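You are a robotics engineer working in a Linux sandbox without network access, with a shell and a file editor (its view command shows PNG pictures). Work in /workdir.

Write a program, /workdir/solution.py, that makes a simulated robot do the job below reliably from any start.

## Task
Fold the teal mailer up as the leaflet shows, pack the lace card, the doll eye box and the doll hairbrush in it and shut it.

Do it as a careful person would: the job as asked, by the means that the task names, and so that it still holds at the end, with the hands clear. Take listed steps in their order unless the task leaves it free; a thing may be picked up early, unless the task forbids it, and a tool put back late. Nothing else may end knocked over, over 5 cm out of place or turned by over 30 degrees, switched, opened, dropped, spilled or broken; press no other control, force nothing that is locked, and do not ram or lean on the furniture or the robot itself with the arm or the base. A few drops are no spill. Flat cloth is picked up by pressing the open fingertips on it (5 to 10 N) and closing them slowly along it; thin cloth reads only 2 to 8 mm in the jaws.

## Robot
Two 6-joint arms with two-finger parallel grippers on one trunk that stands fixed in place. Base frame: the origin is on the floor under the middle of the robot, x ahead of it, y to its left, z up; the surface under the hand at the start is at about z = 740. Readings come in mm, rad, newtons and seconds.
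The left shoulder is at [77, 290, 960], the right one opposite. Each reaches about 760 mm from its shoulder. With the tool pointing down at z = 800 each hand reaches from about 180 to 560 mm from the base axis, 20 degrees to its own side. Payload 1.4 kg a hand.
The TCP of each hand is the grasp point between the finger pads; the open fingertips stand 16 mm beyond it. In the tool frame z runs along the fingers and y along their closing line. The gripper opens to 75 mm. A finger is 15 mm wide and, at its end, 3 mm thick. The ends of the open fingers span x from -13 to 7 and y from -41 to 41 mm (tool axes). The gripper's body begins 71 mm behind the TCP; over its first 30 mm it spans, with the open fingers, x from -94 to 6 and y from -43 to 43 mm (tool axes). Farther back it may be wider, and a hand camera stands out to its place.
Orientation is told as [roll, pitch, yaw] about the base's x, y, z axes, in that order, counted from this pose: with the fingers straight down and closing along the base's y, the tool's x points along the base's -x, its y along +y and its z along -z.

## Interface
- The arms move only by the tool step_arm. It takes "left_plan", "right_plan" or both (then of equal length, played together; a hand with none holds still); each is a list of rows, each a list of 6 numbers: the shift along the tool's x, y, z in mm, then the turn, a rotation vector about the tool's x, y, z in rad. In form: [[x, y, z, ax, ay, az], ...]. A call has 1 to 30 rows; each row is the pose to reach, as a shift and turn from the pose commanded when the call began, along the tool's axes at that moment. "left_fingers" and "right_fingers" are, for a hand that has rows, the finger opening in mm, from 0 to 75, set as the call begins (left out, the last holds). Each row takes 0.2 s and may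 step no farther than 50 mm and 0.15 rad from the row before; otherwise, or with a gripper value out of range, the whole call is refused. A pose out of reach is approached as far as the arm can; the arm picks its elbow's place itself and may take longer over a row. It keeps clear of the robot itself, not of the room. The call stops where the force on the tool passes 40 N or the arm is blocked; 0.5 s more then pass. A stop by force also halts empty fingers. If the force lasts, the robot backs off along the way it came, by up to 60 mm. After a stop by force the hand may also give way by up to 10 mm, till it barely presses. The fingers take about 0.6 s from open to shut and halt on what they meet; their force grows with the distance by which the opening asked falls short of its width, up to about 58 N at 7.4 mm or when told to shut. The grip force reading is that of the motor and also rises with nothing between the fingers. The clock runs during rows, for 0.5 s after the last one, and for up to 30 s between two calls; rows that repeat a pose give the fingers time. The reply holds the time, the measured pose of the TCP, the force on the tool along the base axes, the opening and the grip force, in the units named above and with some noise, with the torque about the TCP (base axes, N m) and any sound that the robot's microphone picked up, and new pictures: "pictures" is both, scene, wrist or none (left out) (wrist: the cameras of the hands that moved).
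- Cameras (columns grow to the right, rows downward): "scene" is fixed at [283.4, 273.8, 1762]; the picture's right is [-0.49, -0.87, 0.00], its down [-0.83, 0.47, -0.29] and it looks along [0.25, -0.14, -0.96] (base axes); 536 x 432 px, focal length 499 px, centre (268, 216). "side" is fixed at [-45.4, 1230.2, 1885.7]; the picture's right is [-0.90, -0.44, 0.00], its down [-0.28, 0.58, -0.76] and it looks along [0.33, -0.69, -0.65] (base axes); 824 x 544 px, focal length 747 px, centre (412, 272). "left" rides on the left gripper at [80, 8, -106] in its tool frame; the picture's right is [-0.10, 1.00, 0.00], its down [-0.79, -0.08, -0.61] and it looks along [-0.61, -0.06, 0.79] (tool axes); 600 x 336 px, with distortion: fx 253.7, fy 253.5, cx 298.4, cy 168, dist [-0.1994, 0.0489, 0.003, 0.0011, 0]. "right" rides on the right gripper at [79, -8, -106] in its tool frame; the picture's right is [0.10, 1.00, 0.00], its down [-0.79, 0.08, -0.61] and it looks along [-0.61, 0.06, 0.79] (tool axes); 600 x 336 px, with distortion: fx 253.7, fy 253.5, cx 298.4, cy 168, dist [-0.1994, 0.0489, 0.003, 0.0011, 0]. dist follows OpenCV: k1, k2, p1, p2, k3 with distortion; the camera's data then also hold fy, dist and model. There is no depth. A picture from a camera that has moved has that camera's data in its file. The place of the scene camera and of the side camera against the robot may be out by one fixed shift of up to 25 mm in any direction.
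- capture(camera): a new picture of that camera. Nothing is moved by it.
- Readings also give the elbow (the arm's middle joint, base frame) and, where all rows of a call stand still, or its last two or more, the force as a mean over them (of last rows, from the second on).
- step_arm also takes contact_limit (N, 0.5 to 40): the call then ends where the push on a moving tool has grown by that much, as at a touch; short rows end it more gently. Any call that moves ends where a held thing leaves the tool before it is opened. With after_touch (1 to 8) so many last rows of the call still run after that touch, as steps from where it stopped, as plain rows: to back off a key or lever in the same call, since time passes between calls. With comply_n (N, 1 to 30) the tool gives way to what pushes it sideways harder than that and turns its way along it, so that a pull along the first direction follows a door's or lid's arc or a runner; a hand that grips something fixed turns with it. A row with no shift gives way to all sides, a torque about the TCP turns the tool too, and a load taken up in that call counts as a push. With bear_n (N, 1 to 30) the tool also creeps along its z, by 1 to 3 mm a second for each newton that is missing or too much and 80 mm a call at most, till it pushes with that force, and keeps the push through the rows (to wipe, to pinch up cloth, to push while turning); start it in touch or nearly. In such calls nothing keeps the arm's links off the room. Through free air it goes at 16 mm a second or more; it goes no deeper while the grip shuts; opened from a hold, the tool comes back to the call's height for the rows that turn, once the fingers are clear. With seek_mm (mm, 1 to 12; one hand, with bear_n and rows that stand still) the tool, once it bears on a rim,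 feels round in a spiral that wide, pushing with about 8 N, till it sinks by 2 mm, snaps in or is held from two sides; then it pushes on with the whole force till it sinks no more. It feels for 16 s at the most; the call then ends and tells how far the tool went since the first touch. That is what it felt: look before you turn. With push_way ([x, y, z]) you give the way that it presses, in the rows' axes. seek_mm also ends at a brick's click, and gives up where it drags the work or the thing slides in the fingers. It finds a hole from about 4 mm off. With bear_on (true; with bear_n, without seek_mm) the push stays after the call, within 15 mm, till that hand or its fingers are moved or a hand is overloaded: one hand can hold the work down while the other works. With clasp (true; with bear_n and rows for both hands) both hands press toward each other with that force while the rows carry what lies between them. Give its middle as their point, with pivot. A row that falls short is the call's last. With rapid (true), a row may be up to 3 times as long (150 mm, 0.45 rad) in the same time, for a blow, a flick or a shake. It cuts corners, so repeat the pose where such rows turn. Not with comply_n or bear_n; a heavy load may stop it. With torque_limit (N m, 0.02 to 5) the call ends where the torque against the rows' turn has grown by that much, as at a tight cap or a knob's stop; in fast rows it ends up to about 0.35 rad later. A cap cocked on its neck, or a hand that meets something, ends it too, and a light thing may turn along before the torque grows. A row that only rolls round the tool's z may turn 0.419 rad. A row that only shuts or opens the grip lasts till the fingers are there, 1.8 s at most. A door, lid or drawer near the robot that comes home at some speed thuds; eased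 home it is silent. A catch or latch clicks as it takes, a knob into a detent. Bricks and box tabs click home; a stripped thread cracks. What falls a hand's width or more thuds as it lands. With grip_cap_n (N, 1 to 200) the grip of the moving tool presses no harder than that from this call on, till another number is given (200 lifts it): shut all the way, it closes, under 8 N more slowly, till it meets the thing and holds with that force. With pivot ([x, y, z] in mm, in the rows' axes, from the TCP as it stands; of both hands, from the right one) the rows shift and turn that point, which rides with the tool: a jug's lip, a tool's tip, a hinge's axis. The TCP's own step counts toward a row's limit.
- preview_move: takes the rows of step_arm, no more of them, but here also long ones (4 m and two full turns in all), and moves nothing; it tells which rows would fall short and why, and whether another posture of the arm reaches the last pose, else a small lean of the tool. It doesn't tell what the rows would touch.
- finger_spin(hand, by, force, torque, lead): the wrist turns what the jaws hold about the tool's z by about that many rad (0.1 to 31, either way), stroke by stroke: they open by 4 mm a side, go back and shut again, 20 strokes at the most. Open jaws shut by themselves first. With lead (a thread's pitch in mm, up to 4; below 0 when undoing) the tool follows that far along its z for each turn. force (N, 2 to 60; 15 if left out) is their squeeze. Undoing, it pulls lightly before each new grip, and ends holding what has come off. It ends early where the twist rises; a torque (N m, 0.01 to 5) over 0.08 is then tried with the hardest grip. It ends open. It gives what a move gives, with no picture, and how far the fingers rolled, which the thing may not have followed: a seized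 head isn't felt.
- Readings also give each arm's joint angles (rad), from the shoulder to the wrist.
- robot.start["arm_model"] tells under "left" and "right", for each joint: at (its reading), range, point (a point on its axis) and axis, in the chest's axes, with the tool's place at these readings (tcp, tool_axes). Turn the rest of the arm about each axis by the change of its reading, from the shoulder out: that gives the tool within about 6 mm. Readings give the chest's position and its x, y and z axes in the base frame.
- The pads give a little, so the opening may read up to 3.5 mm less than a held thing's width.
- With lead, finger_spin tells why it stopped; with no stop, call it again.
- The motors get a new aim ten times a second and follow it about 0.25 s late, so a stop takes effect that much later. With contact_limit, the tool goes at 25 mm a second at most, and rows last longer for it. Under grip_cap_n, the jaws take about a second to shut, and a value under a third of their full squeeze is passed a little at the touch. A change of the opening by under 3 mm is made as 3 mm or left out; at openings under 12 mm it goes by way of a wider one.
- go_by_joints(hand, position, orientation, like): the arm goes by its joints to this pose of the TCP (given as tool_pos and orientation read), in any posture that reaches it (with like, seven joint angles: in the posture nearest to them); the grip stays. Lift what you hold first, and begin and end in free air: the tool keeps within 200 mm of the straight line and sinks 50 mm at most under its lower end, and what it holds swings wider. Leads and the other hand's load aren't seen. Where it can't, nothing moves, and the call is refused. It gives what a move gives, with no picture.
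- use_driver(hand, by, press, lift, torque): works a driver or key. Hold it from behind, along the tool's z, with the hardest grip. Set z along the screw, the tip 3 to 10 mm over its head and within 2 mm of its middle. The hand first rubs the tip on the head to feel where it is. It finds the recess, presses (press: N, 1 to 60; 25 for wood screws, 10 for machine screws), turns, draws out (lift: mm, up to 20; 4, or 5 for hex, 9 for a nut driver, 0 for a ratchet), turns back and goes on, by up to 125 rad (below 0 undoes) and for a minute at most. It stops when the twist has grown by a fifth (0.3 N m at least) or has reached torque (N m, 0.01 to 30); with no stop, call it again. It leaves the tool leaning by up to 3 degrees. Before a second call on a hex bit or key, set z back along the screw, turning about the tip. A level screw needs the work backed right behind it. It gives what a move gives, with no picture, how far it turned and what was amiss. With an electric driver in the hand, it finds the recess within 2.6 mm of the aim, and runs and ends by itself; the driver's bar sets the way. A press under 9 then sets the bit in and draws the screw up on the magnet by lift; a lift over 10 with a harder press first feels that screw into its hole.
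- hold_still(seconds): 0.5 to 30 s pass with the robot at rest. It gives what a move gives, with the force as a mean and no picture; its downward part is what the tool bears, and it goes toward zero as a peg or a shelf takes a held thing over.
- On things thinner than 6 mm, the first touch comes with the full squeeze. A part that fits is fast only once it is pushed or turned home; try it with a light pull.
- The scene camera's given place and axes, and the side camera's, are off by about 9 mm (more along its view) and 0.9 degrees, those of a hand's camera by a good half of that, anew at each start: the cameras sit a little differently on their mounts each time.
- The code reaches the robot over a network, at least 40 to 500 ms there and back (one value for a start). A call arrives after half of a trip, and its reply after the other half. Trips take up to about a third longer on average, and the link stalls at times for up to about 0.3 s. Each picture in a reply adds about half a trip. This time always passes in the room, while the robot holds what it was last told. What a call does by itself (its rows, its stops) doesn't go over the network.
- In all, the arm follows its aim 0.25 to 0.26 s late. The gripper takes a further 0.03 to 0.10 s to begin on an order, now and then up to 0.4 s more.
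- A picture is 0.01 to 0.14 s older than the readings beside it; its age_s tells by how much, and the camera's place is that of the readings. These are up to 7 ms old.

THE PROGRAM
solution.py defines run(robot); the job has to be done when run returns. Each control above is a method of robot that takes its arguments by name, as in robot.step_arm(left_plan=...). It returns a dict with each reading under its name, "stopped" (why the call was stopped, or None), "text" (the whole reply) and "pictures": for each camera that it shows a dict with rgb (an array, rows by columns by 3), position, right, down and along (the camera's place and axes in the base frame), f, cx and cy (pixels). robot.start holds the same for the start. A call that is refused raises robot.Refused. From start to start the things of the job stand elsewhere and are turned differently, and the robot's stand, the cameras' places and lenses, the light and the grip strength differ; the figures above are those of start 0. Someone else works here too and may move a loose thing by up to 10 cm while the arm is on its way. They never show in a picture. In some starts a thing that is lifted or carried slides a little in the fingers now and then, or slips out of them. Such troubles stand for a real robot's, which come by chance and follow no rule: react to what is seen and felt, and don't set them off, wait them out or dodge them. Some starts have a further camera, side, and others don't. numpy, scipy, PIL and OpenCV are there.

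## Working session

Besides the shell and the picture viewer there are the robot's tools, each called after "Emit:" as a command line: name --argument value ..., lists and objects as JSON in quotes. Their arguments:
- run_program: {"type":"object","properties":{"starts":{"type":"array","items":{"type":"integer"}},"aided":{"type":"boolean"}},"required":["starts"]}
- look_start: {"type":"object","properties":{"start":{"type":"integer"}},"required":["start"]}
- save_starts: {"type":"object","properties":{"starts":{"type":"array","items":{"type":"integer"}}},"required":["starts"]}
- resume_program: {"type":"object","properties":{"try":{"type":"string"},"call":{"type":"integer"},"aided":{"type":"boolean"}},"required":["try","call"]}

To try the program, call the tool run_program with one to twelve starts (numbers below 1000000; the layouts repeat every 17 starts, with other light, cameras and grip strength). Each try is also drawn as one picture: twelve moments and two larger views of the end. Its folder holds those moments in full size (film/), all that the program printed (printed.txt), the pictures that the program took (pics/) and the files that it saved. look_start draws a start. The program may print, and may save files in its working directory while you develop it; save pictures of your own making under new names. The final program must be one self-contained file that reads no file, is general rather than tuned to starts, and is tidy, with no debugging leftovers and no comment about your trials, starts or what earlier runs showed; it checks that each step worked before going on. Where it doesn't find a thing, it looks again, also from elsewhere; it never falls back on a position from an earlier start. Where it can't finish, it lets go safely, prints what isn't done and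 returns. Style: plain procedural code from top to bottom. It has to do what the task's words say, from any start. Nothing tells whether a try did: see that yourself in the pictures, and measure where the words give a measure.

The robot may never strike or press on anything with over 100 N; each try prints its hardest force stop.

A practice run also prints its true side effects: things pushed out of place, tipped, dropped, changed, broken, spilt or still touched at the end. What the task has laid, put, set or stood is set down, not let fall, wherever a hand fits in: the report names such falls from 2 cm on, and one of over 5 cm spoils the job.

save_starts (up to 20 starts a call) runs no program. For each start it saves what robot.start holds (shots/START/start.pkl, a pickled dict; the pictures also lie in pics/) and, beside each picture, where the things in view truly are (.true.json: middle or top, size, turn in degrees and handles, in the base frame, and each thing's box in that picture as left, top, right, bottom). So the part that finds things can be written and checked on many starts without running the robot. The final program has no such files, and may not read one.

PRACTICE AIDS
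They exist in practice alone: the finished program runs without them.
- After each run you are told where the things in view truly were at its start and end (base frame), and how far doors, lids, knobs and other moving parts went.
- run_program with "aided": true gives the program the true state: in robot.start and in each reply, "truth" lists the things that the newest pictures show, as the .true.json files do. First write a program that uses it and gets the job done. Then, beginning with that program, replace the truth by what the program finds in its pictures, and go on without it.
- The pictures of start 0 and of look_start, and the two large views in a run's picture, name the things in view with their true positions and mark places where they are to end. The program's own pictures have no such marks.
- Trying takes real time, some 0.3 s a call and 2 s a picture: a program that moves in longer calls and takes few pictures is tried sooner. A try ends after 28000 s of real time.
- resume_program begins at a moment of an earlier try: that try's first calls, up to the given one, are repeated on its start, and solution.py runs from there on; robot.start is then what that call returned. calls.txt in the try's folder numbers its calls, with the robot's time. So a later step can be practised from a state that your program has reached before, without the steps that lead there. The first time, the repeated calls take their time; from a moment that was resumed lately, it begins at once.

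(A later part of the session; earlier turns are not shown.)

View /workdir/tmp/a.png

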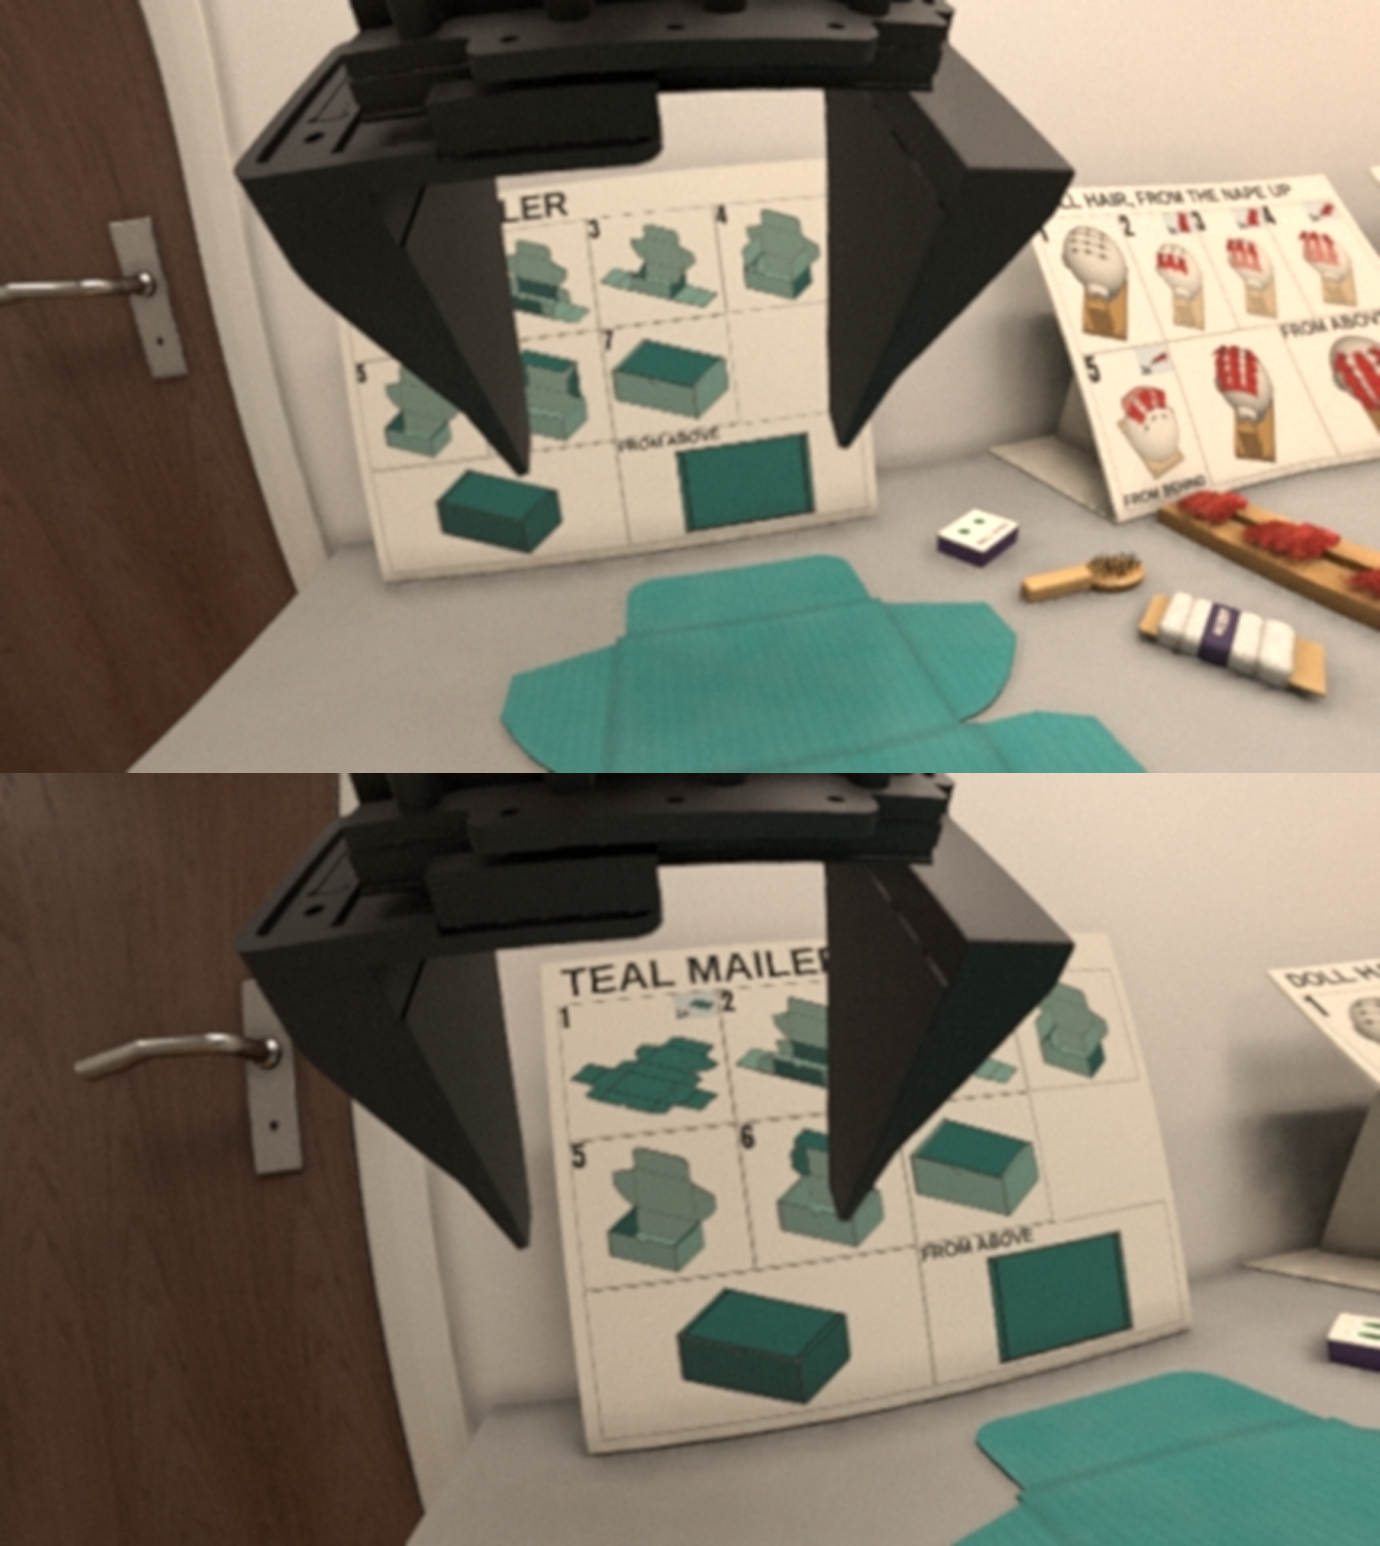

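View /workdir/runs/002_start5/film.png

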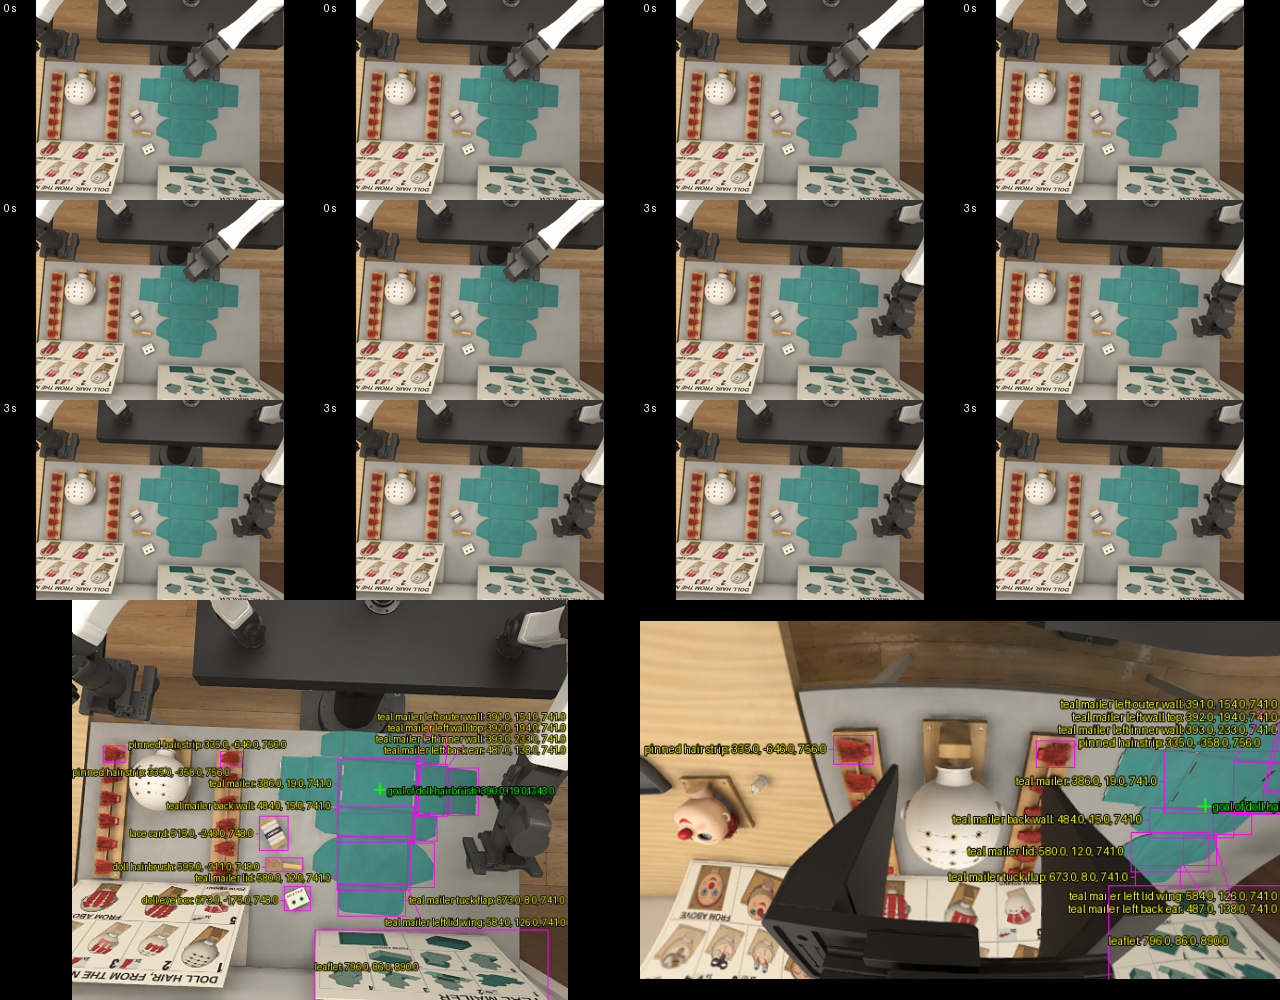

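```bash
cd /workdir; mkdir -p dev; cat > dev/kin.py <<'E'
import numpy as np, cv2, pickle, os, time
from scipy.spatial.transform import Rotation as Ro
from scipy.optimize import least_squares
np.set_printoptions(precision=2, suppress=True, linewidth=170)
R0=np.diag([-1.,1,-1])
J=[0,1,3,4,5,6]
def A(*x): return np.array(x[0] if len(x)==1 else x,float)
def unit(v): v=np.asarray(v,float); return v/np.linalg.norm(v)
def rv(v): return cv2.Rodrigues(np.asarray(v,float))[0]
def logr(R): return Ro.from_matrix(R).as_rotvec()
def rot(rpy): return Ro.from_euler('xyz',rpy).as_matrix()@R0
def rpy(R): return Ro.from_matrix(R@R0).as_euler('xyz')
def T(R,p):
    M=np.eye(4); M[:3,:3]=R; M[:3,3]=p; return M
def inv(M): return T(M[:3,:3].T,-M[:3,:3].T@M[:3,3])
def orth(M):
    u,s,v=np.linalg.svd(M); return u@v
def pose(r,h): return T(rot(r[h+'_orientation']),r[h+'_tool_pos'])
def campose(p): return T(orth(np.array([p['right'],p['down'],p['along']]).T),p['position'])
class Kin:
    def __init__(s,start,h):
        m=start['arm_model'][h]
        s.at=A(m['at'])[J]; s.rng=A(m['range'])[J]; s.pt=A(m['point'])[J]+[0,0,960]; s.ax=np.array([unit(a) for a in A(m['axis'])[J]])
        s.M=T(orth(A(m['tool_axes']).T),A(m['tcp'])+[0,0,960])
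    def fk(s,q,full=False):
        M=np.eye(4); ax=[];pt=[]
        for i in range(6):
            ax.append(M[:3,:3]@s.ax[i]); pt.append(M[:3,:3]@s.pt[i]+M[:3,3])
            R=rv(s.ax[i]*(q[i]-s.at[i])); M=M@T(R,s.pt[i]-R@s.pt[i])
        M=M@s.M
        return (M,np.array(ax),np.array(pt)) if full else M
    def jac(s,q):
        M,ax,pt=s.fk(q,True)
        return M,np.vstack([np.cross(ax,M[:3,3]-pt).T,ax.T])
    def ik(s,G,q=None,n=60):
        q=(s.at if q is None else np.array(q)).copy(); W=A(1,1,1,200,200,200)
        for _ in range(n):
            M,Jm=s.jac(q); e=np.r_[G[:3,3]-M[:3,3],logr(G[:3,:3]@M[:3,:3].T)]*W
            if np.linalg.norm(e)<.02: break
            Jm=Jm*W[:,None]; d=np.linalg.solve(Jm.T@Jm+30*np.eye(6),Jm.T@e)
            q=np.clip(q+d*min(1,.4/abs(d).max()),s.rng[:,0],s.rng[:,1])
        return q,np.linalg.norm(e)
    def margin(s,q): return np.minimum(q-s.rng[:,0],s.rng[:,1]-q).min()
E
cat > tmp/t1.py <<'E'
import sys; sys.path.insert(0,'/workdir/dev')
from kin import *
s=pickle.load(open('/workdir/shots/5/start.pkl','rb'))
k=Kin(s,'left')
print(k.fk(A(0.175, 0.389, 1.887, -0.038, 1.71, 0.113))[:3,3], rpy(k.fk(A(0.175, 0.389, 1.887, -0.038, 1.71, 0.113))[:3,:3]))
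M,ax,pt=k.fk(A(0,0,np.pi/2,0,np.pi/2,0),True); print(M,ax,pt)
k2=Kin(s,'right');M,ax,pt=k2.fk(A(0,0,np.pi/2,0,np.pi/2,0),True); print(M,ax,pt)
print(inv(pose(s,'left'))@campose(s['pictures']['left']))
for z in (756,830,900):
  print('z',z)
  for pit in (0.6,0.4,0.2,0,-.3,-.6,-.9,-1.2,-1.5):
    ok=[x for x in range(100,900,10) if k.ik(T(rot([0,pit,0]),[x,300,z]))[1]<.5]
    print(pit, (ok[0]-60,ok[-1]-60) if ok else None)
E
python3 tmp/t1.py
```

```text
[561.91 229.73 908.75] [-0.01 -0.91  0.01]
[[   0.     -0.      1.    565.19]
 [   0.      1.      0.    300.05]
 [  -1.      0.      0.   1239.98]
 [   0.      0.      0.      1.  ]] [[ 0.  0. -1.]
 [-0.  1.  0.]
 [-0.  1. -0.]
 [-0.  1. -0.]
 [-0. -0.  1.]
 [-1. -0. -0.]] [[  60.    300.    919.1 ]
 [  80.02  299.96  960.  ]
 [  79.99  300.   1224.03]
 [ 324.94  299.99 1283.99]
 [ 398.96  300.06 1323.53]
 [ 434.24  300.08 1284.04]]
[[   0.      0.      1.    565.29]
 [  -0.      1.     -0.   -300.01]
 [  -1.     -0.      0.   1240.07]
 [   0.      0.      0.      1.  ]] [[ 0.  0.  1.]
 [ 0.  1.  0.]
 [ 0.  1. -0.]
 [ 0.  1.  0.]
 [ 0. -0. -1.]
 [ 1. -0.  0.]] [[  60.   -300.    919.1 ]
 [  79.96 -299.96  960.  ]
 [  79.96 -299.95 1223.97]
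 [ 324.99 -299.95 1284.  ]
 [ 398.98 -300.02 1323.51]
 [ 434.3  -300.03 1284.03]]
[[  -0.1    -0.79   -0.61   80.68]
 [   1.     -0.08   -0.06    7.74]
 [  -0.     -0.61    0.79 -106.15]
 [   0.      0.      0.      1.  ]]
z 756
0.6 (40, 330)
0.4 (40, 390)
0.2 (40, 440)
0 (60, 490)
-0.3 (130, 560)
-0.6 (210, 630)
-0.9 (270, 690)
-1.2 (410, 730)
-1.5 (550, 750)
z 830
0.6 (40, 300)
0.4 (40, 360)
0.2 (40, 420)
0 (40, 480)
-0.3 (40, 550)
-0.6 (100, 620)
-0.9 (250, 690)
-1.2 (320, 740)
-1.5 (510, 760)
z 900
0.6 (40, 240)
0.4 (40, 310)
0.2 (40, 380)
0 (40, 450)
-0.3 (40, 530)
-0.6 (60, 600)
-0.9 (150, 680)
-1.2 (280, 740)
-1.5 (400, 770)
```

```bash
cd /workdir; cat > dev/bot.py <<'E'
class Bot:
    def __init__(s,robot):
        s.r=robot; s.last=robot.start; s.log=[]; s.n=0
        s.kin={h:Kin(robot.start,h) for h in('left','right')} if 'arm_model' in robot.start else pickle.load(open('/workdir/dev/kins.pkl','rb'))
        s.cmd={h:pose(robot.start,h) for h in('left','right')}
    def q(s,h): return A(s.last[h+'_joint angles'])[J]
    def pose(s,h): return pose(s.last,h)
    def rec(s,kind,r,**k):
        s.n+=1
        if 'left_tool_pos' in r: s.last=r
        s.log.append(dict(n=s.n,kind=kind,r=r,last=s.last,cmd={h:s.cmd[h].copy() for h in s.cmd},**k)); return r
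    def jump(s,h,G):
        q,e=s.kin[h].ik(G,s.q(h)); like=np.insert(q,2,0)
        r=s.r.go_by_joints(hand=h,position=G[:3,3].tolist(),orientation=rpy(G[:3,:3]).tolist(),like=like.tolist()); s.cmd[h]=G.copy()
        return s.rec('jump',r,h=h)
    def rows(s,paths,fingers={},**k):
        kw={}
        for h,P in paths.items():
            I=inv(s.cmd[h]); kw[h+'_plan']=[np.r_[(I@G)[:3,3],logr((I@G)[:3,:3])].tolist() for G in P]
            if h in fingers: kw[h+'_fingers']=fingers[h]
        r=s.r.step_arm(**kw,**k)
        for h,P in paths.items(): s.cmd[h]=P[-1].copy()
        return s.rec('rows',r,paths=paths,k=k)
    def line(s,G0,G1,step=30,ang=.12):
        w=logr(G1[:3,:3]@G0[:3,:3].T); d=G1[:3,3]-G0[:3,3]
        n=int(max(1,np.ceil(np.linalg.norm(d)/step),np.ceil(np.linalg.norm(w)/ang)))
        return [T(rv(w*i/n)@G0[:3,:3],G0[:3,3]+d*i/n) for i in range(1,n+1)]
    def move(s,h,G,step=30,fingers=None,hold=0,**k):
        P=s.line(s.cmd[h],G,step)+[G]*hold
        for i in range(0,len(P),30): r=s.rows({h:P[i:i+30]},{} if fingers is None else {h:fingers},**k)
        return r
    def cap(s,c,**k): return s.rec('cap',s.r.capture(camera=c),**k)
    def save(s): pickle.dump(dict(start=s.r.start,log=s.log),open('log.pkl','wb'))
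def run(robot):
    b=Bot(robot)
    try: main(b)
    finally: b.save()
E
cat > dev/e1.py <<'E'
def main(b):
    rng=np.random.default_rng(1)
    c=A([t for t in b.r.start['truth'] if t['name']=='teal mailer'][0]['centre'])
    park={'left':T(rot([0,0,0]),[250,450,1000]),'right':T(rot([0,0,0]),[250,-450,1000])}
    for h in park: b.jump(h,park[h])
    b.cap('scene'); b.cap('side')
    for h in ('left','right'):
        k=b.kin[h]; n=0
        while n<14:
            p=c+A(rng.uniform(-100,120),rng.uniform(-170,170),rng.uniform(60,220))
            base=A(60,300 if h=='left' else -300,0); az=np.arctan2(*(p-base)[1::-1])
            R=rv([0,0,az+rng.uniform(-1.5,1.5)])@rot([rng.uniform(-.5,.5),rng.uniform(-.6,.6),0])
            G=T(R,p); q,e=k.ik(G,b.q(h))
            if e>.1 or k.margin(q)<.1: continue
            cam=G@A(80,0,-106,1); d=R@A(-.4,0,.9); hit=cam[:3]+d*(742-cam[2])/d[2]
            if d[2]>-.6 or np.linalg.norm(hit-c-[60,0,0])>130: continue
            n+=1
            b.move(h,G,fingers=0 if n%2 else 75); b.r.hold_still(seconds=.5); r=b.rec('hold',b.r.hold_still(seconds=.5)); b.cap(h)
            print(h,G[:3,3],b.pose(h)[:3,3]-G[:3,3],(b.q(h)-q)*1000,r[h+'_contact_force'],r['stopped'])
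        b.move(h,park[h])
E
cat > mk.sh <<'E'
#!/bin/bash
cd /workdir; cat "$@" > solution.py
E
chmod +x mk.sh; ./mk.sh dev/kin.py dev/bot.py dev/e1.py
```

```text
(no output)
```

Emit:
run_program --starts '[5]' --aided true

```text
start 5: the program ran to its end; ended at 154 s after 118 calls; force stops 0; side effects: none; picture: runs/003_start5/film.png
truly, at the start (base frame, mm): teal mailer middle [386.0, 19.0, 741.0], turned -92.0 degrees; lace card middle [515.0, -240.0, 748.0], turned 31.0 degrees; teal mailer inside top [390.0, 19.0, 743.0], turned -92.0 degrees; doll eye box middle [673.0, -175.0, 748.0], turned -64.0 degrees; doll hairbrush middle [595.0, -211.0, 748.0], turned -94.0 degrees; teal mailer front wall middle [288.0, 23.0, 741.0], turned to 0.0 degrees (shut 90.0, open 0.0); teal mailer left front ear middle [293.0, 145.0, 741.0], turned to -0.0 degrees (shut 90.0, open 0.0); teal mailer right front ear middle [285.0, -100.0, 741.0], turned to -0.0 degrees (shut 90.0, open 0.0); teal mailer left outer wall middle [391.0, 154.0, 741.0], turned to 0.0 degrees (shut 90.0, open 0.0); teal mailer right outer wall middle [381.0, -116.0, 741.0], turned to -0.0 degrees (shut 90.0, open 0.0); teal mailer left wall top middle [392.0, 194.0, 741.0], turned to 0.0 degrees (shut 90.0, open 0.0); pinned hair strip middle [335.0, -358.0, 756.0], turned 180.0 degrees; teal mailer back wall middle [484.0, 15.0, 741.0], turned to -0.0 degrees (shut 90.0, open 0.0); pinned hair strip middle [335.0, -646.0, 756.0], turned 0.0 degrees; teal mailer right wall top middle [379.0, -156.0, 741.0], turned to 0.0 degrees (shut 90.0, open 0.0); teal mailer left inner wall middle [393.0, 233.0, 741.0], turned to 0.0 degrees (shut 90.0, open 0.0)
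truly, at the end (base frame, mm): teal mailer middle [386.0, 19.0, 741.0], turned -92.0 degrees; lace card middle [515.0, -240.0, 748.0], turned 31.0 degrees; teal mailer inside top [390.0, 19.0, 743.0], turned -92.0 degrees; doll eye box middle [673.0, -175.0, 748.0], turned -64.0 degrees; doll hairbrush middle [595.0, -211.0, 748.0], turned -94.0 degrees; pinned hair strip middle [335.0, -358.0, 756.0], turned 180.0 degrees; pinned hair strip middle [391.0, -358.0, 756.0], turned -180.0 degrees; pinned hair strip middle [447.0, -358.0, 756.0], turned -180.0 degrees; pinned hair strip middle [335.0, -646.0, 756.0], turned 0.0 degrees; pinned hair strip middle [391.0, -646.0, 756.0], turned 0.0 degrees; pinned hair strip middle [503.0, -358.0, 756.0], turned -180.0 degrees; teal mailer left inner wall middle [393.0, 233.0, 741.0], turned to 0.0 degrees (shut 90.0, open 0.0); pinned hair strip middle [447.0, -646.0, 756.0], turned 0.0 degrees; teal mailer right inner wall middle [378.0, -195.0, 741.0], turned to 0.0 degrees (shut 90.0, open 0.0); teal mailer left wall top middle [392.0, 194.0, 741.0], turned to 0.0 degrees (shut 90.0, open 0.0); pinned hair strip middle [559.0, -358.0, 756.0], turned -180.0 degrees
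truly, parts that move: teal mailer front wall turns from 90 (shut) to 0 (open) degrees: 0 at the start, 0 to 0 on the way, 0 at the end; teal mailer left front ear turns from 90 (shut) to 0 (open) degrees: -0 at the start, -0 to -0 on the way, -0 at the end; teal mailer right front ear turns from 90 (shut) to 0 (open) degrees: -0 at the start, -0 to -0 on the way, -0 at the end; teal mailer left outer wall turns from 90 (shut) to 0 (open) degrees: 0 at the start, 0 to 0 on the way, 0 at the end; teal mailer right outer wall turns from 90 (shut) to 0 (open) degrees: -0 at the start, -0 to -0 on the way, -0 at the end; teal mailer left wall top turns from 90 (shut) to 0 (open) degrees: 0 at the start, 0 to 0 on the way, 0 at the end; teal mailer back wall turns from 90 (shut) to 0 (open) degrees: -0 at the start, -0 to -0 on the way, -0 at the end; teal mailer right wall top turns from 90 (shut) to 0 (open) degrees: 0 at the start, 0 to 0 on the way, 0 at the end
 [437.72  19.12 813.33] [5.58 1.08 8.77] [ -6.76 -14.55  -9.01   8.04   4.54 -11.24] [0.4, 0.3, 1.5] None
left [397.33 115.93 848.2 ] [ 1.67 -1.13 -3.4 ] [ -1.87  12.87  -2.21 -11.58  -4.5   -7.74] [4.0, -1.4, -0.8] None
left [369.93  20.29 803.68] [0.07 0.51 2.32] [ -3.97 -11.27   4.51   0.07  -4.42   9.63] [-1.4, 2.8, 0.4] None
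left [450.61  -0.45 834.48] [-1.91  0.35 -6.78] [ 4.31 16.89 -9.06 10.95  7.88 -5.29] [2.9, -2.2, -0.7] None
left [365.79 107.67 805.24] [ 2.91 -0.97  4.06] [ -3.12 -13.37   2.22  -3.66  -3.67   3.55] [-1.7, 1.3, 2.1] None
left [475.48  98.   897.29] [ -5.98   3.4  -11.49] [-1.39 16.75 11.56 11.24 -3.24  8.23] [-0.5, 0.5, -1.4] None
left [319.96  22.5  824.04] [ 0.54  1.3  -3.34] [ -6.16  16.27 -12.09  14.27  -6.74 -11.5 ] [2.8, -1.0, -1.1] None
left [489.9   60.59 819.67] [-0.1  -1.19  4.63] [  3.92 -15.58   8.01  -4.23   7.15   2.29] [-5.1, 1.2, -0.7] None
right [422.47 -65.99 864.89] [ 0.23 -0.81  2.91] [ -4.38 -13.39  11.77  -8.69  -4.74   6.3 ] [-6.1, -5.2, -1.8] None
right [ 450.11 -107.88  930.02] [-1.21  2.08 -4.32] [  3.6   19.72 -18.22  16.23 -10.99  -6.01] [3.9, 3.6, 0.4] None
right [329.28 -68.21 880.04] [ 1.82 -2.39 -2.34] [ -3.8   15.08 -11.25   9.16   9.81  -4.54] [3.9, 2.8, 0.1] None
right [321.34  -0.74 871.31] [ 0.36 -0.66  1.69] [ -4.03 -14.43  14.71  -9.02  -7.21   4.72] [-2.5, -4.6, -0.2] None
right [390.86  66.42 862.44] [-0.96  0.18  3.36] [  3.14 -13.37  10.86  -5.43   4.19   7.22] [-5.3, -3.0, -1.4] None
right [435.92  -1.42 867.63] [-1.02  2.62  3.67] [  3.08 -10.38   6.31  -4.6   -6.96  -6.25] [-5.1, -4.0, -1.8] None
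right [343.36 -17.92 886.33] [ 0.14  0.52 -4.13] [ 3.24 15.45 -7.78  0.82  4.76 -8.89] [3.9, 4.3, -0.2] None
right [308.9  -17.13 822.95] [-0.8  -0.17 -3.35] [ 1.4  13.81 -9.23  9.    3.88  8.99] [1.7, 1.4, -0.6] None
right [367.5  -39.88 915.72] [-1.1  -0.22  2.18] [  3.41 -14.41  11.63  -8.22   6.82  -6.27] [-3.5, -2.7, -0.8] None
right [316.37  -6.76 886.59] [1.03 0.46 4.71] [ -4.87 -11.48  -2.68   2.01  -7.86   9.48] [0.9, -0.2, 2.2] None
right [459.45  19.66 837.15] [1.55 0.94 7.35] [  4.01 -11.35 -11.36  10.52   9.44 -11.28] [0.0, -0.2, 0.5] None
right [ 399.92 -107.28  885.  ] [-0.02 -0.02 -3.2 ] [ -5.81  16.69 -14.14  11.53  -8.81  10.76] [3.0, 1.1, 0.8] None
right [ 338.06 -139.08  924.23] [ 3.34  1.88 -0.53] [ 2.37 12.92 -9.33 -6.3   5.74  7.6 ] [2.3, 1.4, 0.7] None
right [308.54  27.13 937.96] [-1.04 -1.93  1.04] [ -3.02 -15.15  17.86 -10.36  -8.33  -9.86] [-1.2, -4.8, -1.1] None
```

```bash
cd /workdir; cat > dev/util.py <<'E'
import sys; sys.path.insert(0,'/workdir/dev')
from kin import *
import glob
def load(n,start=None):
    d=sorted(glob.glob(f'/workdir/runs/{int(n):03d}_*'))[0]
    return pickle.load(open(d+'/log.pkl','rb'))
def proj(p,C,X):
    Y=(np.asarray(X,float)-C[:3,3])@C[:3,:3]; z=np.maximum(Y[...,2],1e-3); x=Y[...,0]/z; y=Y[...,1]/z
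    if 'dist' in p:
        k1,k2,p1,p2,k3=p['dist']; r=x*x+y*y; f=1+r*(k1+r*(k2+r*k3))
        x,y=x*f+2*p1*x*y+p2*(r+2*x*x),y*f+p1*(r+2*y*y)+2*p2*x*y
    return np.stack([p['f']*x+p['cx'],p.get('fy',p['f'])*y+p['cy']],-1)
def rect(p,C,B,ur=(-160,350),vr=(-270,270),s=2,z=0):
    u,v=np.meshgrid(np.arange(ur[1],ur[0],-1/s),np.arange(vr[1],vr[0],-1/s),indexing='ij')
    X=np.stack([u,v,u*0+z],-1)@B[:3,:3].T+B[:3,3]
    m=proj(p,C,X).astype(np.float32)
    return cv2.remap(p['rgb'],m[...,0],m[...,1],cv2.INTER_CUBIC)
def wr(n,im): cv2.imwrite('/workdir/tmp/'+n+'.png',np.ascontiguousarray(im[...,::-1]))
def grid(ims,c):
    h=max(i.shape[0] for i in ims); w=max(i.shape[1] for i in ims)
    ims=[np.pad(i,((0,h-i.shape[0]),(0,w-i.shape[1]),(0,0))) for i in ims]
    while len(ims)%c: ims.append(ims[0]*0)
    return np.vstack([np.hstack(ims[i:i+c]) for i in range(0,len(ims),c)])
E
cat > tmp/t2.py <<'E'
import sys; sys.path.insert(0,'/workdir/dev')
from util import *
L=load(3)
B=T(rv([0,0,np.radians(-2.1)]),[386,19,743])
caps=[e for e in L['log'] if e['kind']=='cap']
ims=[]
for e in caps:
    (c,p),=e['r']['pictures'].items()
    ims.append(rect(p,campose(p),B,s=.5))
wr('a',grid(ims,6))
E
python3 tmp/t2.py
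```

```text
(no output)
```

View /workdir/tmp/a.png

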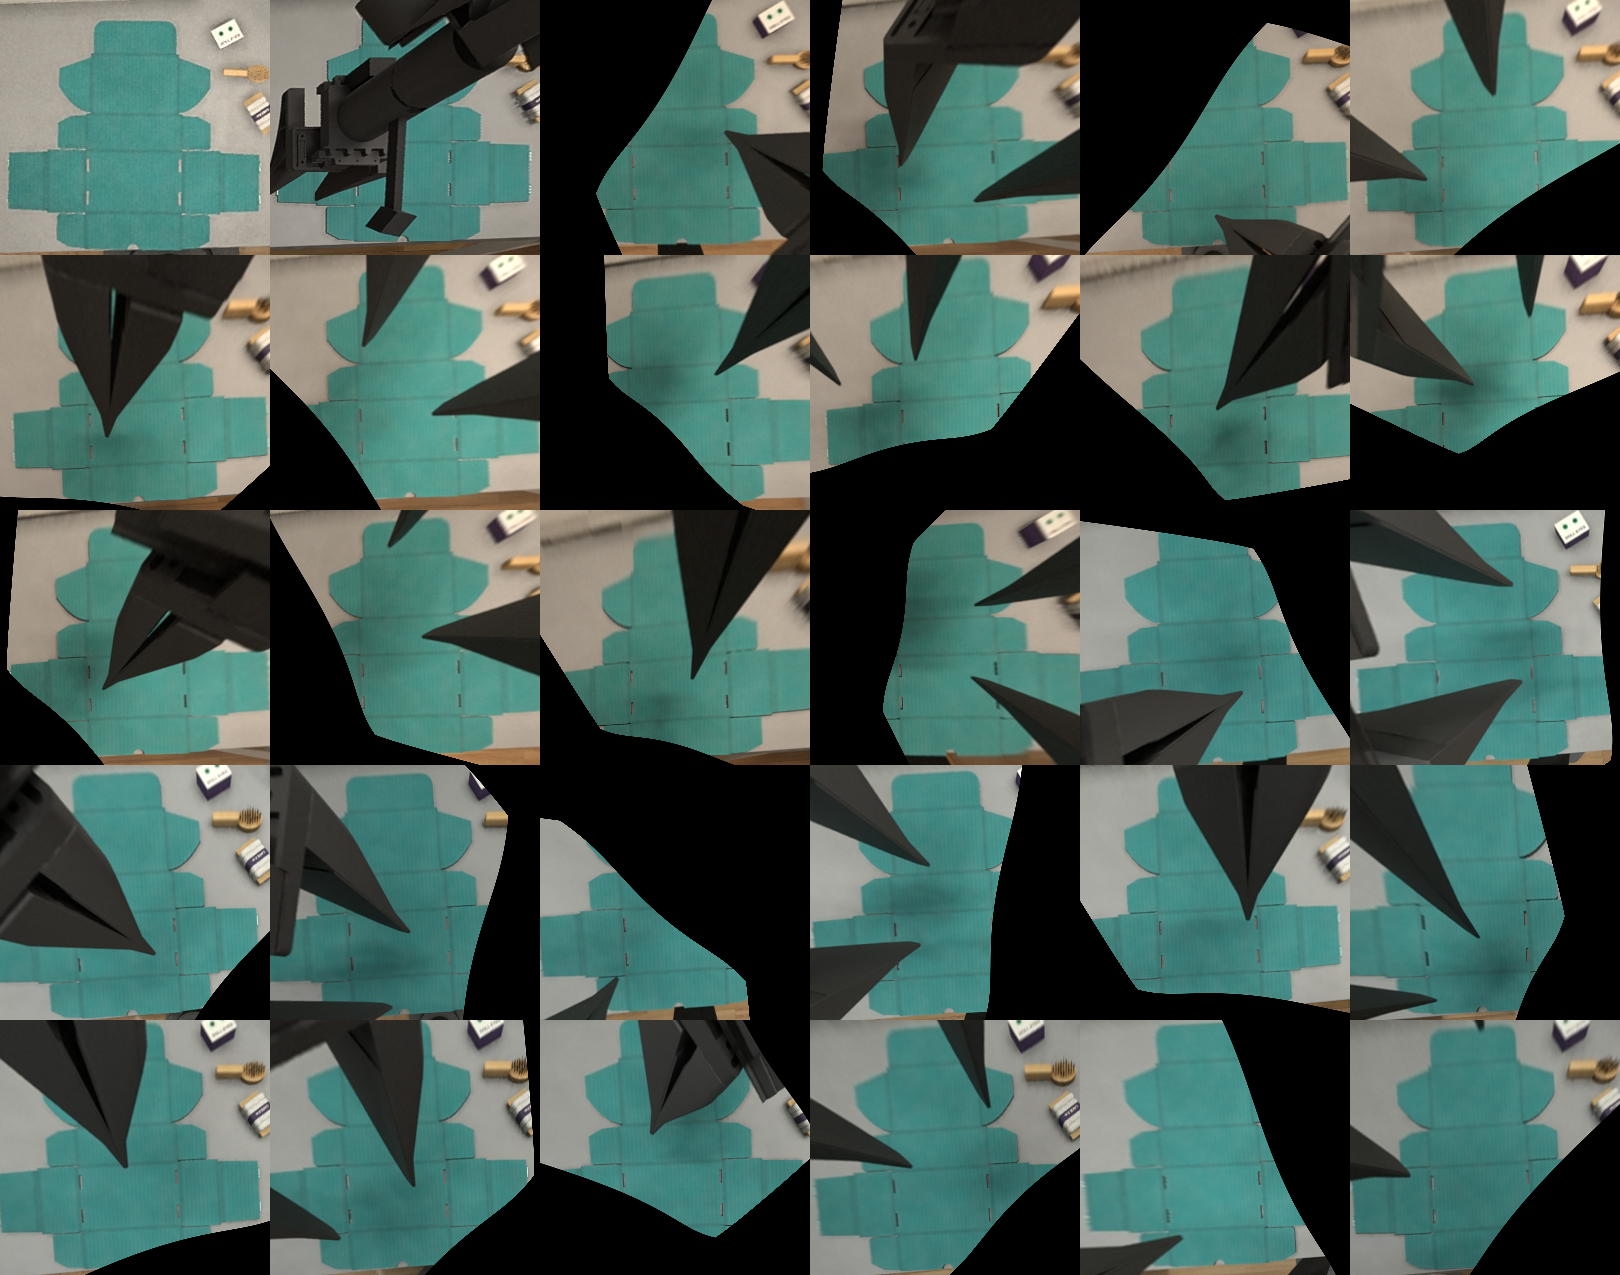

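```bash
cd /workdir; cat > tmp/t3.py <<'E'
import sys; sys.path.insert(0,'/workdir/dev')
from util import *
L=load(3)
B=T(rv([0,0,np.radians(-2.1)]),[386,19,743])
caps=[e for e in L['log'] if e['kind']=='cap']
P=[list(e['r']['pictures'].values())[0] for e in caps]
def teal(im):
    f=im.astype(np.float32); return (0.5*(f[...,1]+f[...,2])-f[...,0])/(f.sum(-1)/3+8)
def ref():
    return teal(rect(P[0],campose(P[0]),B,s=1))
# align wrist views to the scene view by ECC homography and average
R=ref(); acc=0; W=0
R=cv2.GaussianBlur(R,(0,0),1)
for p in P[2:]:
    im=rect(p,campose(p),B,s=1); m=(im.astype(int).sum(-1)>170).astype(np.uint8); m=cv2.erode(m,np.ones((9,9)))
    H=np.eye(3,dtype=np.float32)
    try:
        for sg in (8,3,1):
            cc,H=cv2.findTransformECC(cv2.GaussianBlur(R,(0,0),sg),cv2.GaussianBlur(np.where(m>0,teal(im),0.4).astype(np.float32),(0,0),sg),H,cv2.MOTION_HOMOGRAPHY,(3,100,1e-6),m,1)
    except Exception as e: continue
    if cc<.97: continue
    S=np.diag([3,3,1.]); H3=S@H@np.linalg.inv(S)
    big=rect(p,campose(p),B,s=3); sz=big.shape[1::-1]
    w=cv2.warpPerspective(big,H3,sz,flags=cv2.INTER_LINEAR|cv2.WARP_INVERSE_MAP).astype(float)
    mm=cv2.warpPerspective(cv2.resize(m,sz,interpolation=0),H3,sz,flags=cv2.WARP_INVERSE_MAP).astype(float)
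    u,v=np.meshgrid(np.arange(350,-160,-1/3),np.arange(270,-270,-1/3),indexing='ij')
    d=np.linalg.norm(np.stack([u,v,u*0],-1)@B[:3,:3].T+B[:3,3]-p['position'],axis=-1)
    mm=mm*(200/d)**6
    acc=acc+w*mm[...,None]; W=W+mm
out=(acc/(W[...,None]+1e-9)*1.3).clip(0,255).astype(np.uint8)
for x in range(-250,251,50): cv2.putText(out,str(x),((270-x)*3,20),0,.5,(255,0,0)); cv2.line(out,((270-x)*3,0),((270-x)*3,10),(255,0,0))
for x in range(-150,351,50): cv2.putText(out,str(x),(0,(350-x)*3),0,.5,(255,0,0)); cv2.line(out,(0,(350-x)*3),(10,(350-x)*3),(255,0,0))
wr('a',out)
E
python3 tmp/t3.py
```

```text
(no output)
```

View /workdir/tmp/a.png

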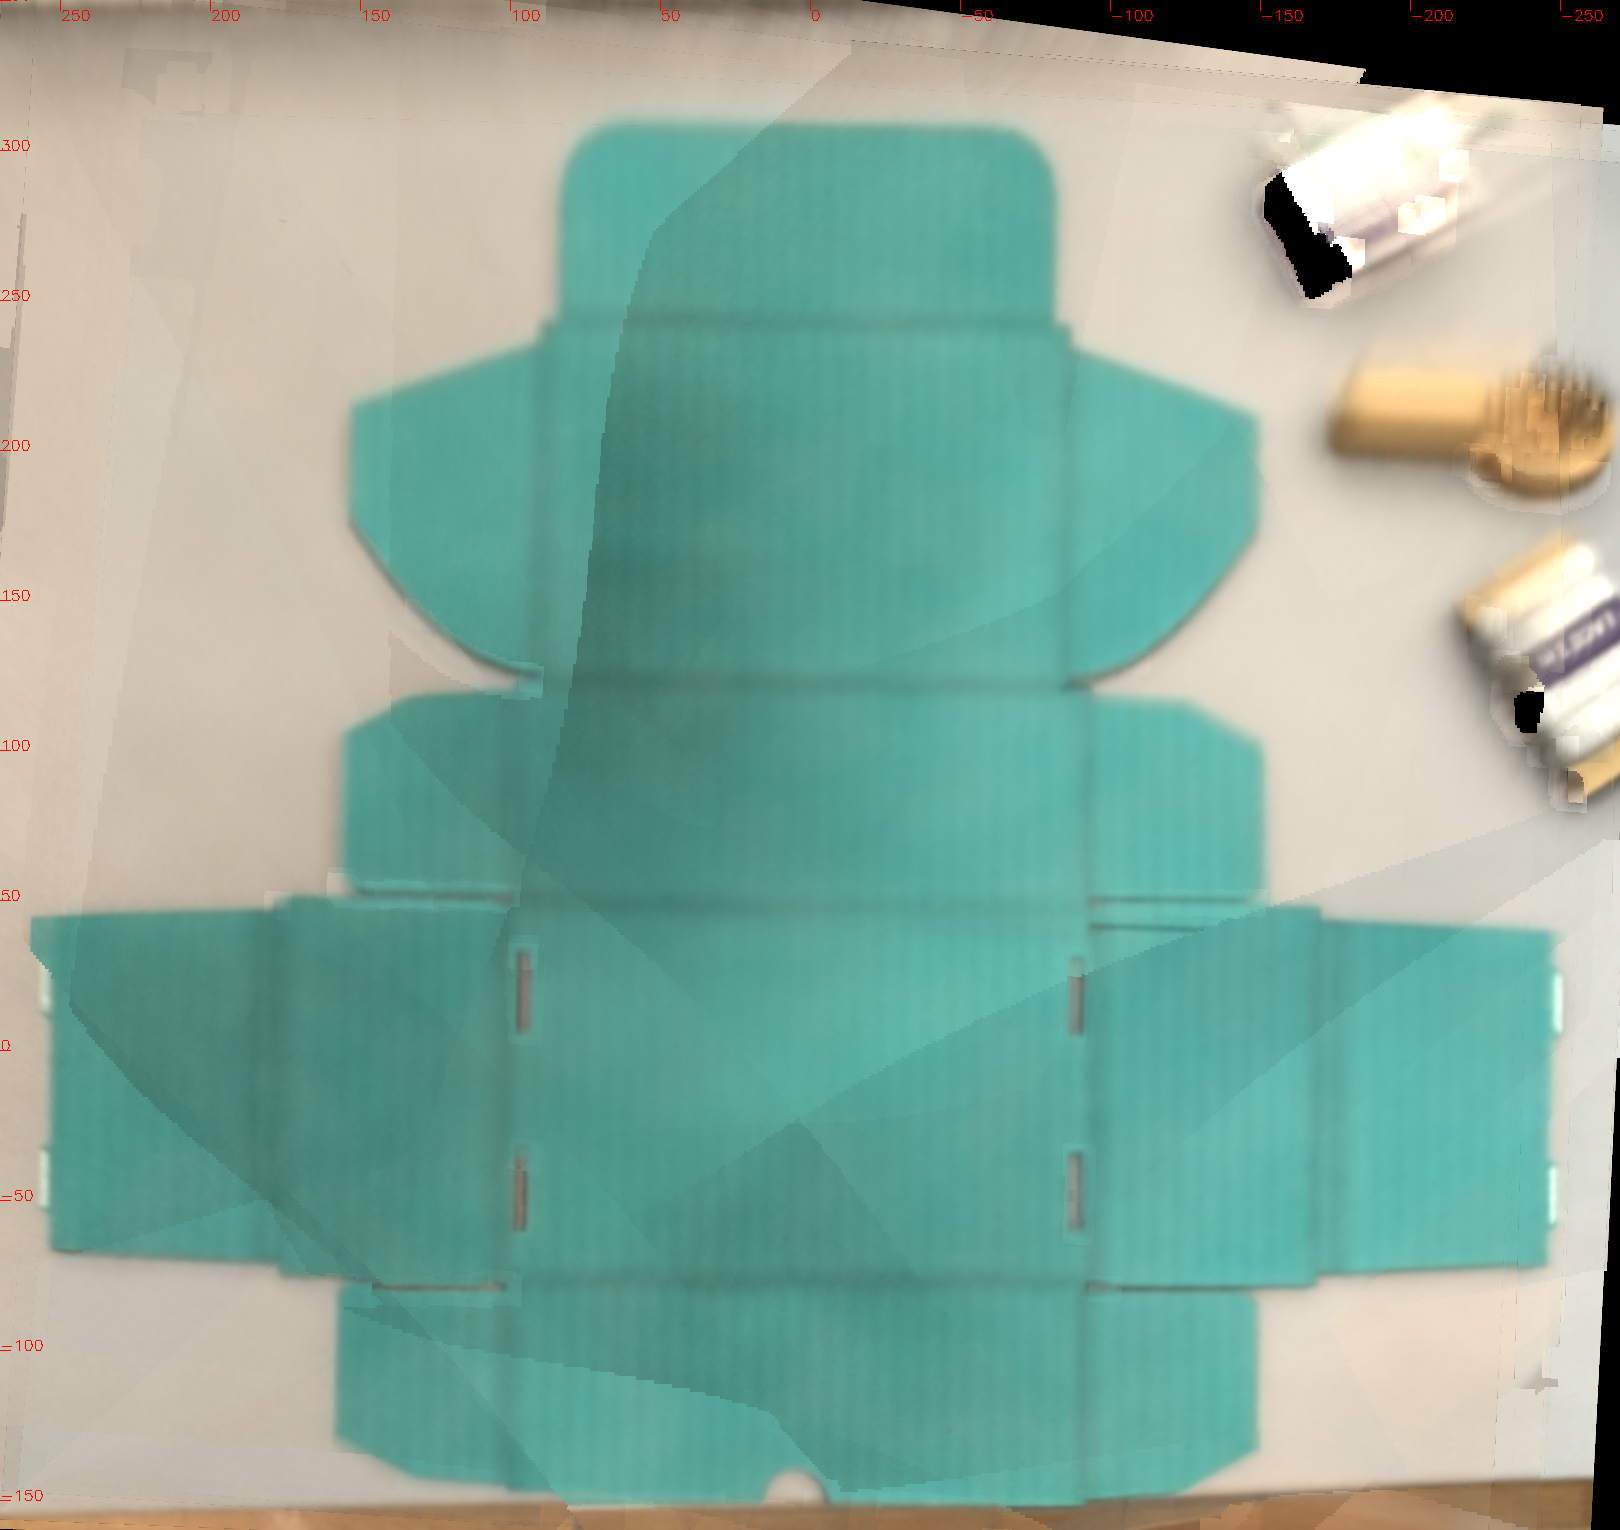

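```bash
cd /workdir; cat > dev/fit0.py <<'E'
import sys; sys.path.insert(0,'/workdir/dev')
from util import *
from scipy.ndimage import map_coordinates
HALF=A([(-134,11),(-134,94.5),(-131.5,95),(-129,127),(-117,151.5),(-68,151.5),(-63.5,149),(-61.5,153),(-61.5,171),(-59,171),(-58.5,178),(-54.5,248),
(54.5,248),(58.5,178),(59,171),(61.5,171),(61.5,153),(63.5,149),(68,151.5),(117,151.5),(129,127),(131.5,95),(136,88),(143,107),(155,122),(170,138),(186,150),(224,150),(246,87),(253,87),(253,82),(300,82),(313,77),(318,64)])
def full(H): return np.vstack([H,H[::-1]*[1,-1]])
def samples(H,step=4):
    F=full(H); out=[]
    for i in range(len(F)-1):
        L=np.linalg.norm(F[i+1]-F[i])
        if L<10: continue
        for t in np.arange(3,L-2.9,step)/L: out.append((i,t))
    o=A(out); return o[:,0].astype(int),o[:,1]
def pts(H,i,t):
    F=full(H); X=F[i]+(F[i+1]-F[i])*t[:,None]; d=F[i+1]-F[i]; d/=np.linalg.norm(d,axis=1)[:,None]
    n=np.c_[-d[:,1],d[:,0]]
    return np.c_[X,0*t],np.c_[n,0*t]
def tealmap(im):
    f=im.astype(np.float32); return .5*(f[...,1]+f[...,2])-f[...,0], f.max(-1)
def measure(p,C,X,N,rng):
    tm,br=tealmap(p['rgb'])
    x=proj(p,C,X); tg=proj(p,C,X+np.cross(N,[0,0,1])*.5)-x; n=np.c_[tg[:,1],-tg[:,0]]; n/=np.linalg.norm(n,axis=1)[:,None]+1e-9
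    n*=np.sign(((proj(p,C,X+N*.5)-x)*n).sum(1))[:,None]
    s=np.arange(-rng-5,rng+5.01,.5); S=x[:,None]+s[None,:,None]*n[:,None]
    pr=map_coordinates(tm,[S[...,1],S[...,0]],order=1,cval=np.nan); b=map_coordinates(br,[S[...,1],S[...,0]],order=1,cval=0)
    g=np.nan_to_num(pr[:,:-4]-pr[:,4:],nan=-1)[:,8:-8]; out=np.minimum(b[:,20:],b[:,:-20])
    g=np.where(out>75,g,-1)
    k=g.argmax(1); r=np.arange(len(k)); G=np.nan_to_num(pr[:,:-2]-pr[:,2:])
    w=np.clip(np.stack([G[r,k+9+j] for j in range(-4,5)],1),0,None); w=np.clip(w-.3*w.max(1)[:,None],0,None)
    off=s[k+10]+(w@np.arange(-4,5))*.5/(w.sum(1)+1e-9)
    Y=(X-C[:3,3])@C[:3,:3]
    ok=(g[r,k]>14)&(Y[:,2]>20)&(np.hypot(Y[:,0],Y[:,1])<1.9*Y[:,2])&(pr[r,k+20]<.4*pr[r,k])
    return x+off[:,None]*n,n,ok
def dT(x): return T(rv(x[3:6]),x[:3])
def fitcam(p,C,X,N):
    for rng in (30,20,12,6,3,3):
        y,n,ok=measure(p,C,X,N,rng)
        f=lambda x:np.r_[((proj(p,C@dT(x),X[ok])-y[ok])*n[ok]).sum(1),x[:3]/10*(rng>6),x[3:]/.03*(rng>6)]
        s=least_squares(f,np.zeros(6),loss='cauchy',f_scale=rng/6,x_scale=[1,1,1,.003,.003,.003]); C=C@dT(s.x)
    return C,y,n,ok,s.fun[:-6]
if __name__=='__main__':
    L=load(3); B=T(rv([0,0,np.radians(-2.1)]),[386,19,743])
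    caps=[e for e in L['log'] if e['kind']=='cap'][2:]
    P=[list(e['r']['pictures'].values())[0] for e in caps]
    Cs=[inv(B)@campose(p) for p in P]; H=HALF.copy(); i,t=samples(H)
    for it in range(4):
        X,N=pts(H,i,t); M=[]
        for j,p in enumerate(P):
            Cs[j],y,n,ok,r=fitcam(p,Cs[j],X,N); M.append((y,n,ok))
            if it in(0,3): print(j,ok.sum(),np.median(abs(r)).round(2),end=' | ')
        print()
        def f(h):
            Hh=h.reshape(-1,2); X,N=pts(Hh,i,t)
            return np.concatenate([((proj(p,C,X[ok])-y[ok])*n[ok]).sum(1) for p,C,(y,n,ok) in zip(P,Cs,M)]+[(Hh-HALF).ravel()*.7])
        H=least_squares(f,H.ravel(),loss='soft_l1',f_scale=.5).x.reshape(-1,2)
    print(H.round(1).tolist())
    pickle.dump((H,Cs),open('/workdir/tmp/fit0.pkl','wb'))
    acc=0;W=0
    for p,C in zip(P,Cs):
        im=rect(p,C,np.eye(4),ur=(-150,330),vr=(-260,260),s=3).astype(float)
        u,v=np.meshgrid(np.arange(330,-150,-1/3),np.arange(260,-260,-1/3),indexing='ij')
        d=np.linalg.norm(np.stack([u,v,u*0],-1)-C[:3,3],axis=-1)
        m=cv2.erode((cv2.blur(im.max(-1),(9,9))>65).astype(np.uint8),np.ones((25,25)))*(200/d)**8
        acc=acc+im*m[...,None]; W=W+m
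    out=(acc/(W[...,None]+1e-12)*1.3).clip(0,255).astype(np.uint8)
    for x in full(H): cv2.circle(out,(int((260-x[1])*3*16),int((330-x[0])*3*16)),32,(255,0,0),-1,cv2.LINE_AA,4)
    wr('a',out); np.save('/workdir/tmp/mosaic.npy',out)
E
time python3 dev/fit0.py
```

```text
0 141 0.16 | 1 211 0.16 | 2 179 0.19 | 3 259 0.19 | 4 286 0.19 | 5 263 0.11 | 6 220 0.15 | 7 209 0.18 | 8 196 0.12 | 9 154 0.13 | 10 234 0.18 | 11 220 0.19 | 12 232 0.15 | 13 172 0.11 | 14 198 0.12 | 15 276 0.15 | 16 280 0.18 | 17 195 0.18 | 18 150 0.21 | 19 208 0.24 | 20 193 0.13 | 21 224 0.17 | 22 288 0.19 | 23 243 0.13 | 24 161 0.16 | 25 272 0.16 | 26 255 0.12 | 27 265 0.17 | 


0 141 0.08 | 1 212 0.08 | 2 178 0.07 | 3 257 0.08 | 4 286 0.1 | 5 263 0.06 | 6 220 0.09 | 7 210 0.09 | 8 195 0.06 | 9 155 0.06 | 10 234 0.1 | 11 220 0.07 | 12 232 0.11 | 13 174 0.07 | 14 199 0.06 | 15 277 0.07 | 16 278 0.08 | 17 195 0.07 | 18 151 0.08 | 19 208 0.07 | 20 193 0.07 | 21 223 0.07 | 22 288 0.08 | 23 243 0.07 | 24 161 0.06 | 25 272 0.07 | 26 255 0.07 | 27 264 0.08 | 
[[-133.9, 11.0], [-133.8, 94.5], [-131.9, 95.0], [-129.6, 127.0], [-115.8, 151.6], [-68.0, 151.5], [-63.5, 149.0], [-62.4, 153.0], [-62.3, 171.0], [-59.0, 171.0], [-58.2, 178.0], [-55.2, 248.3], [55.3, 248.0], [58.2, 178.0], [59.0, 171.0], [62.3, 171.0], [62.6, 153.0], [63.5, 149.0], [68.0, 151.4], [115.8, 151.4], [129.4, 126.7], [131.6, 95.0], [135.5, 88.1], [142.0, 107.4], [153.1, 123.1], [169.8, 138.1], [186.8, 149.9], [223.7, 149.9], [246.0, 87.0], [253.0, 87.0], [253.0, 81.8], [300.4, 81.6], [312.5, 76.1], [318.8, 64.2]]
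real	0m22.597s
user	0m22.790s
sys	0m2.007s
```

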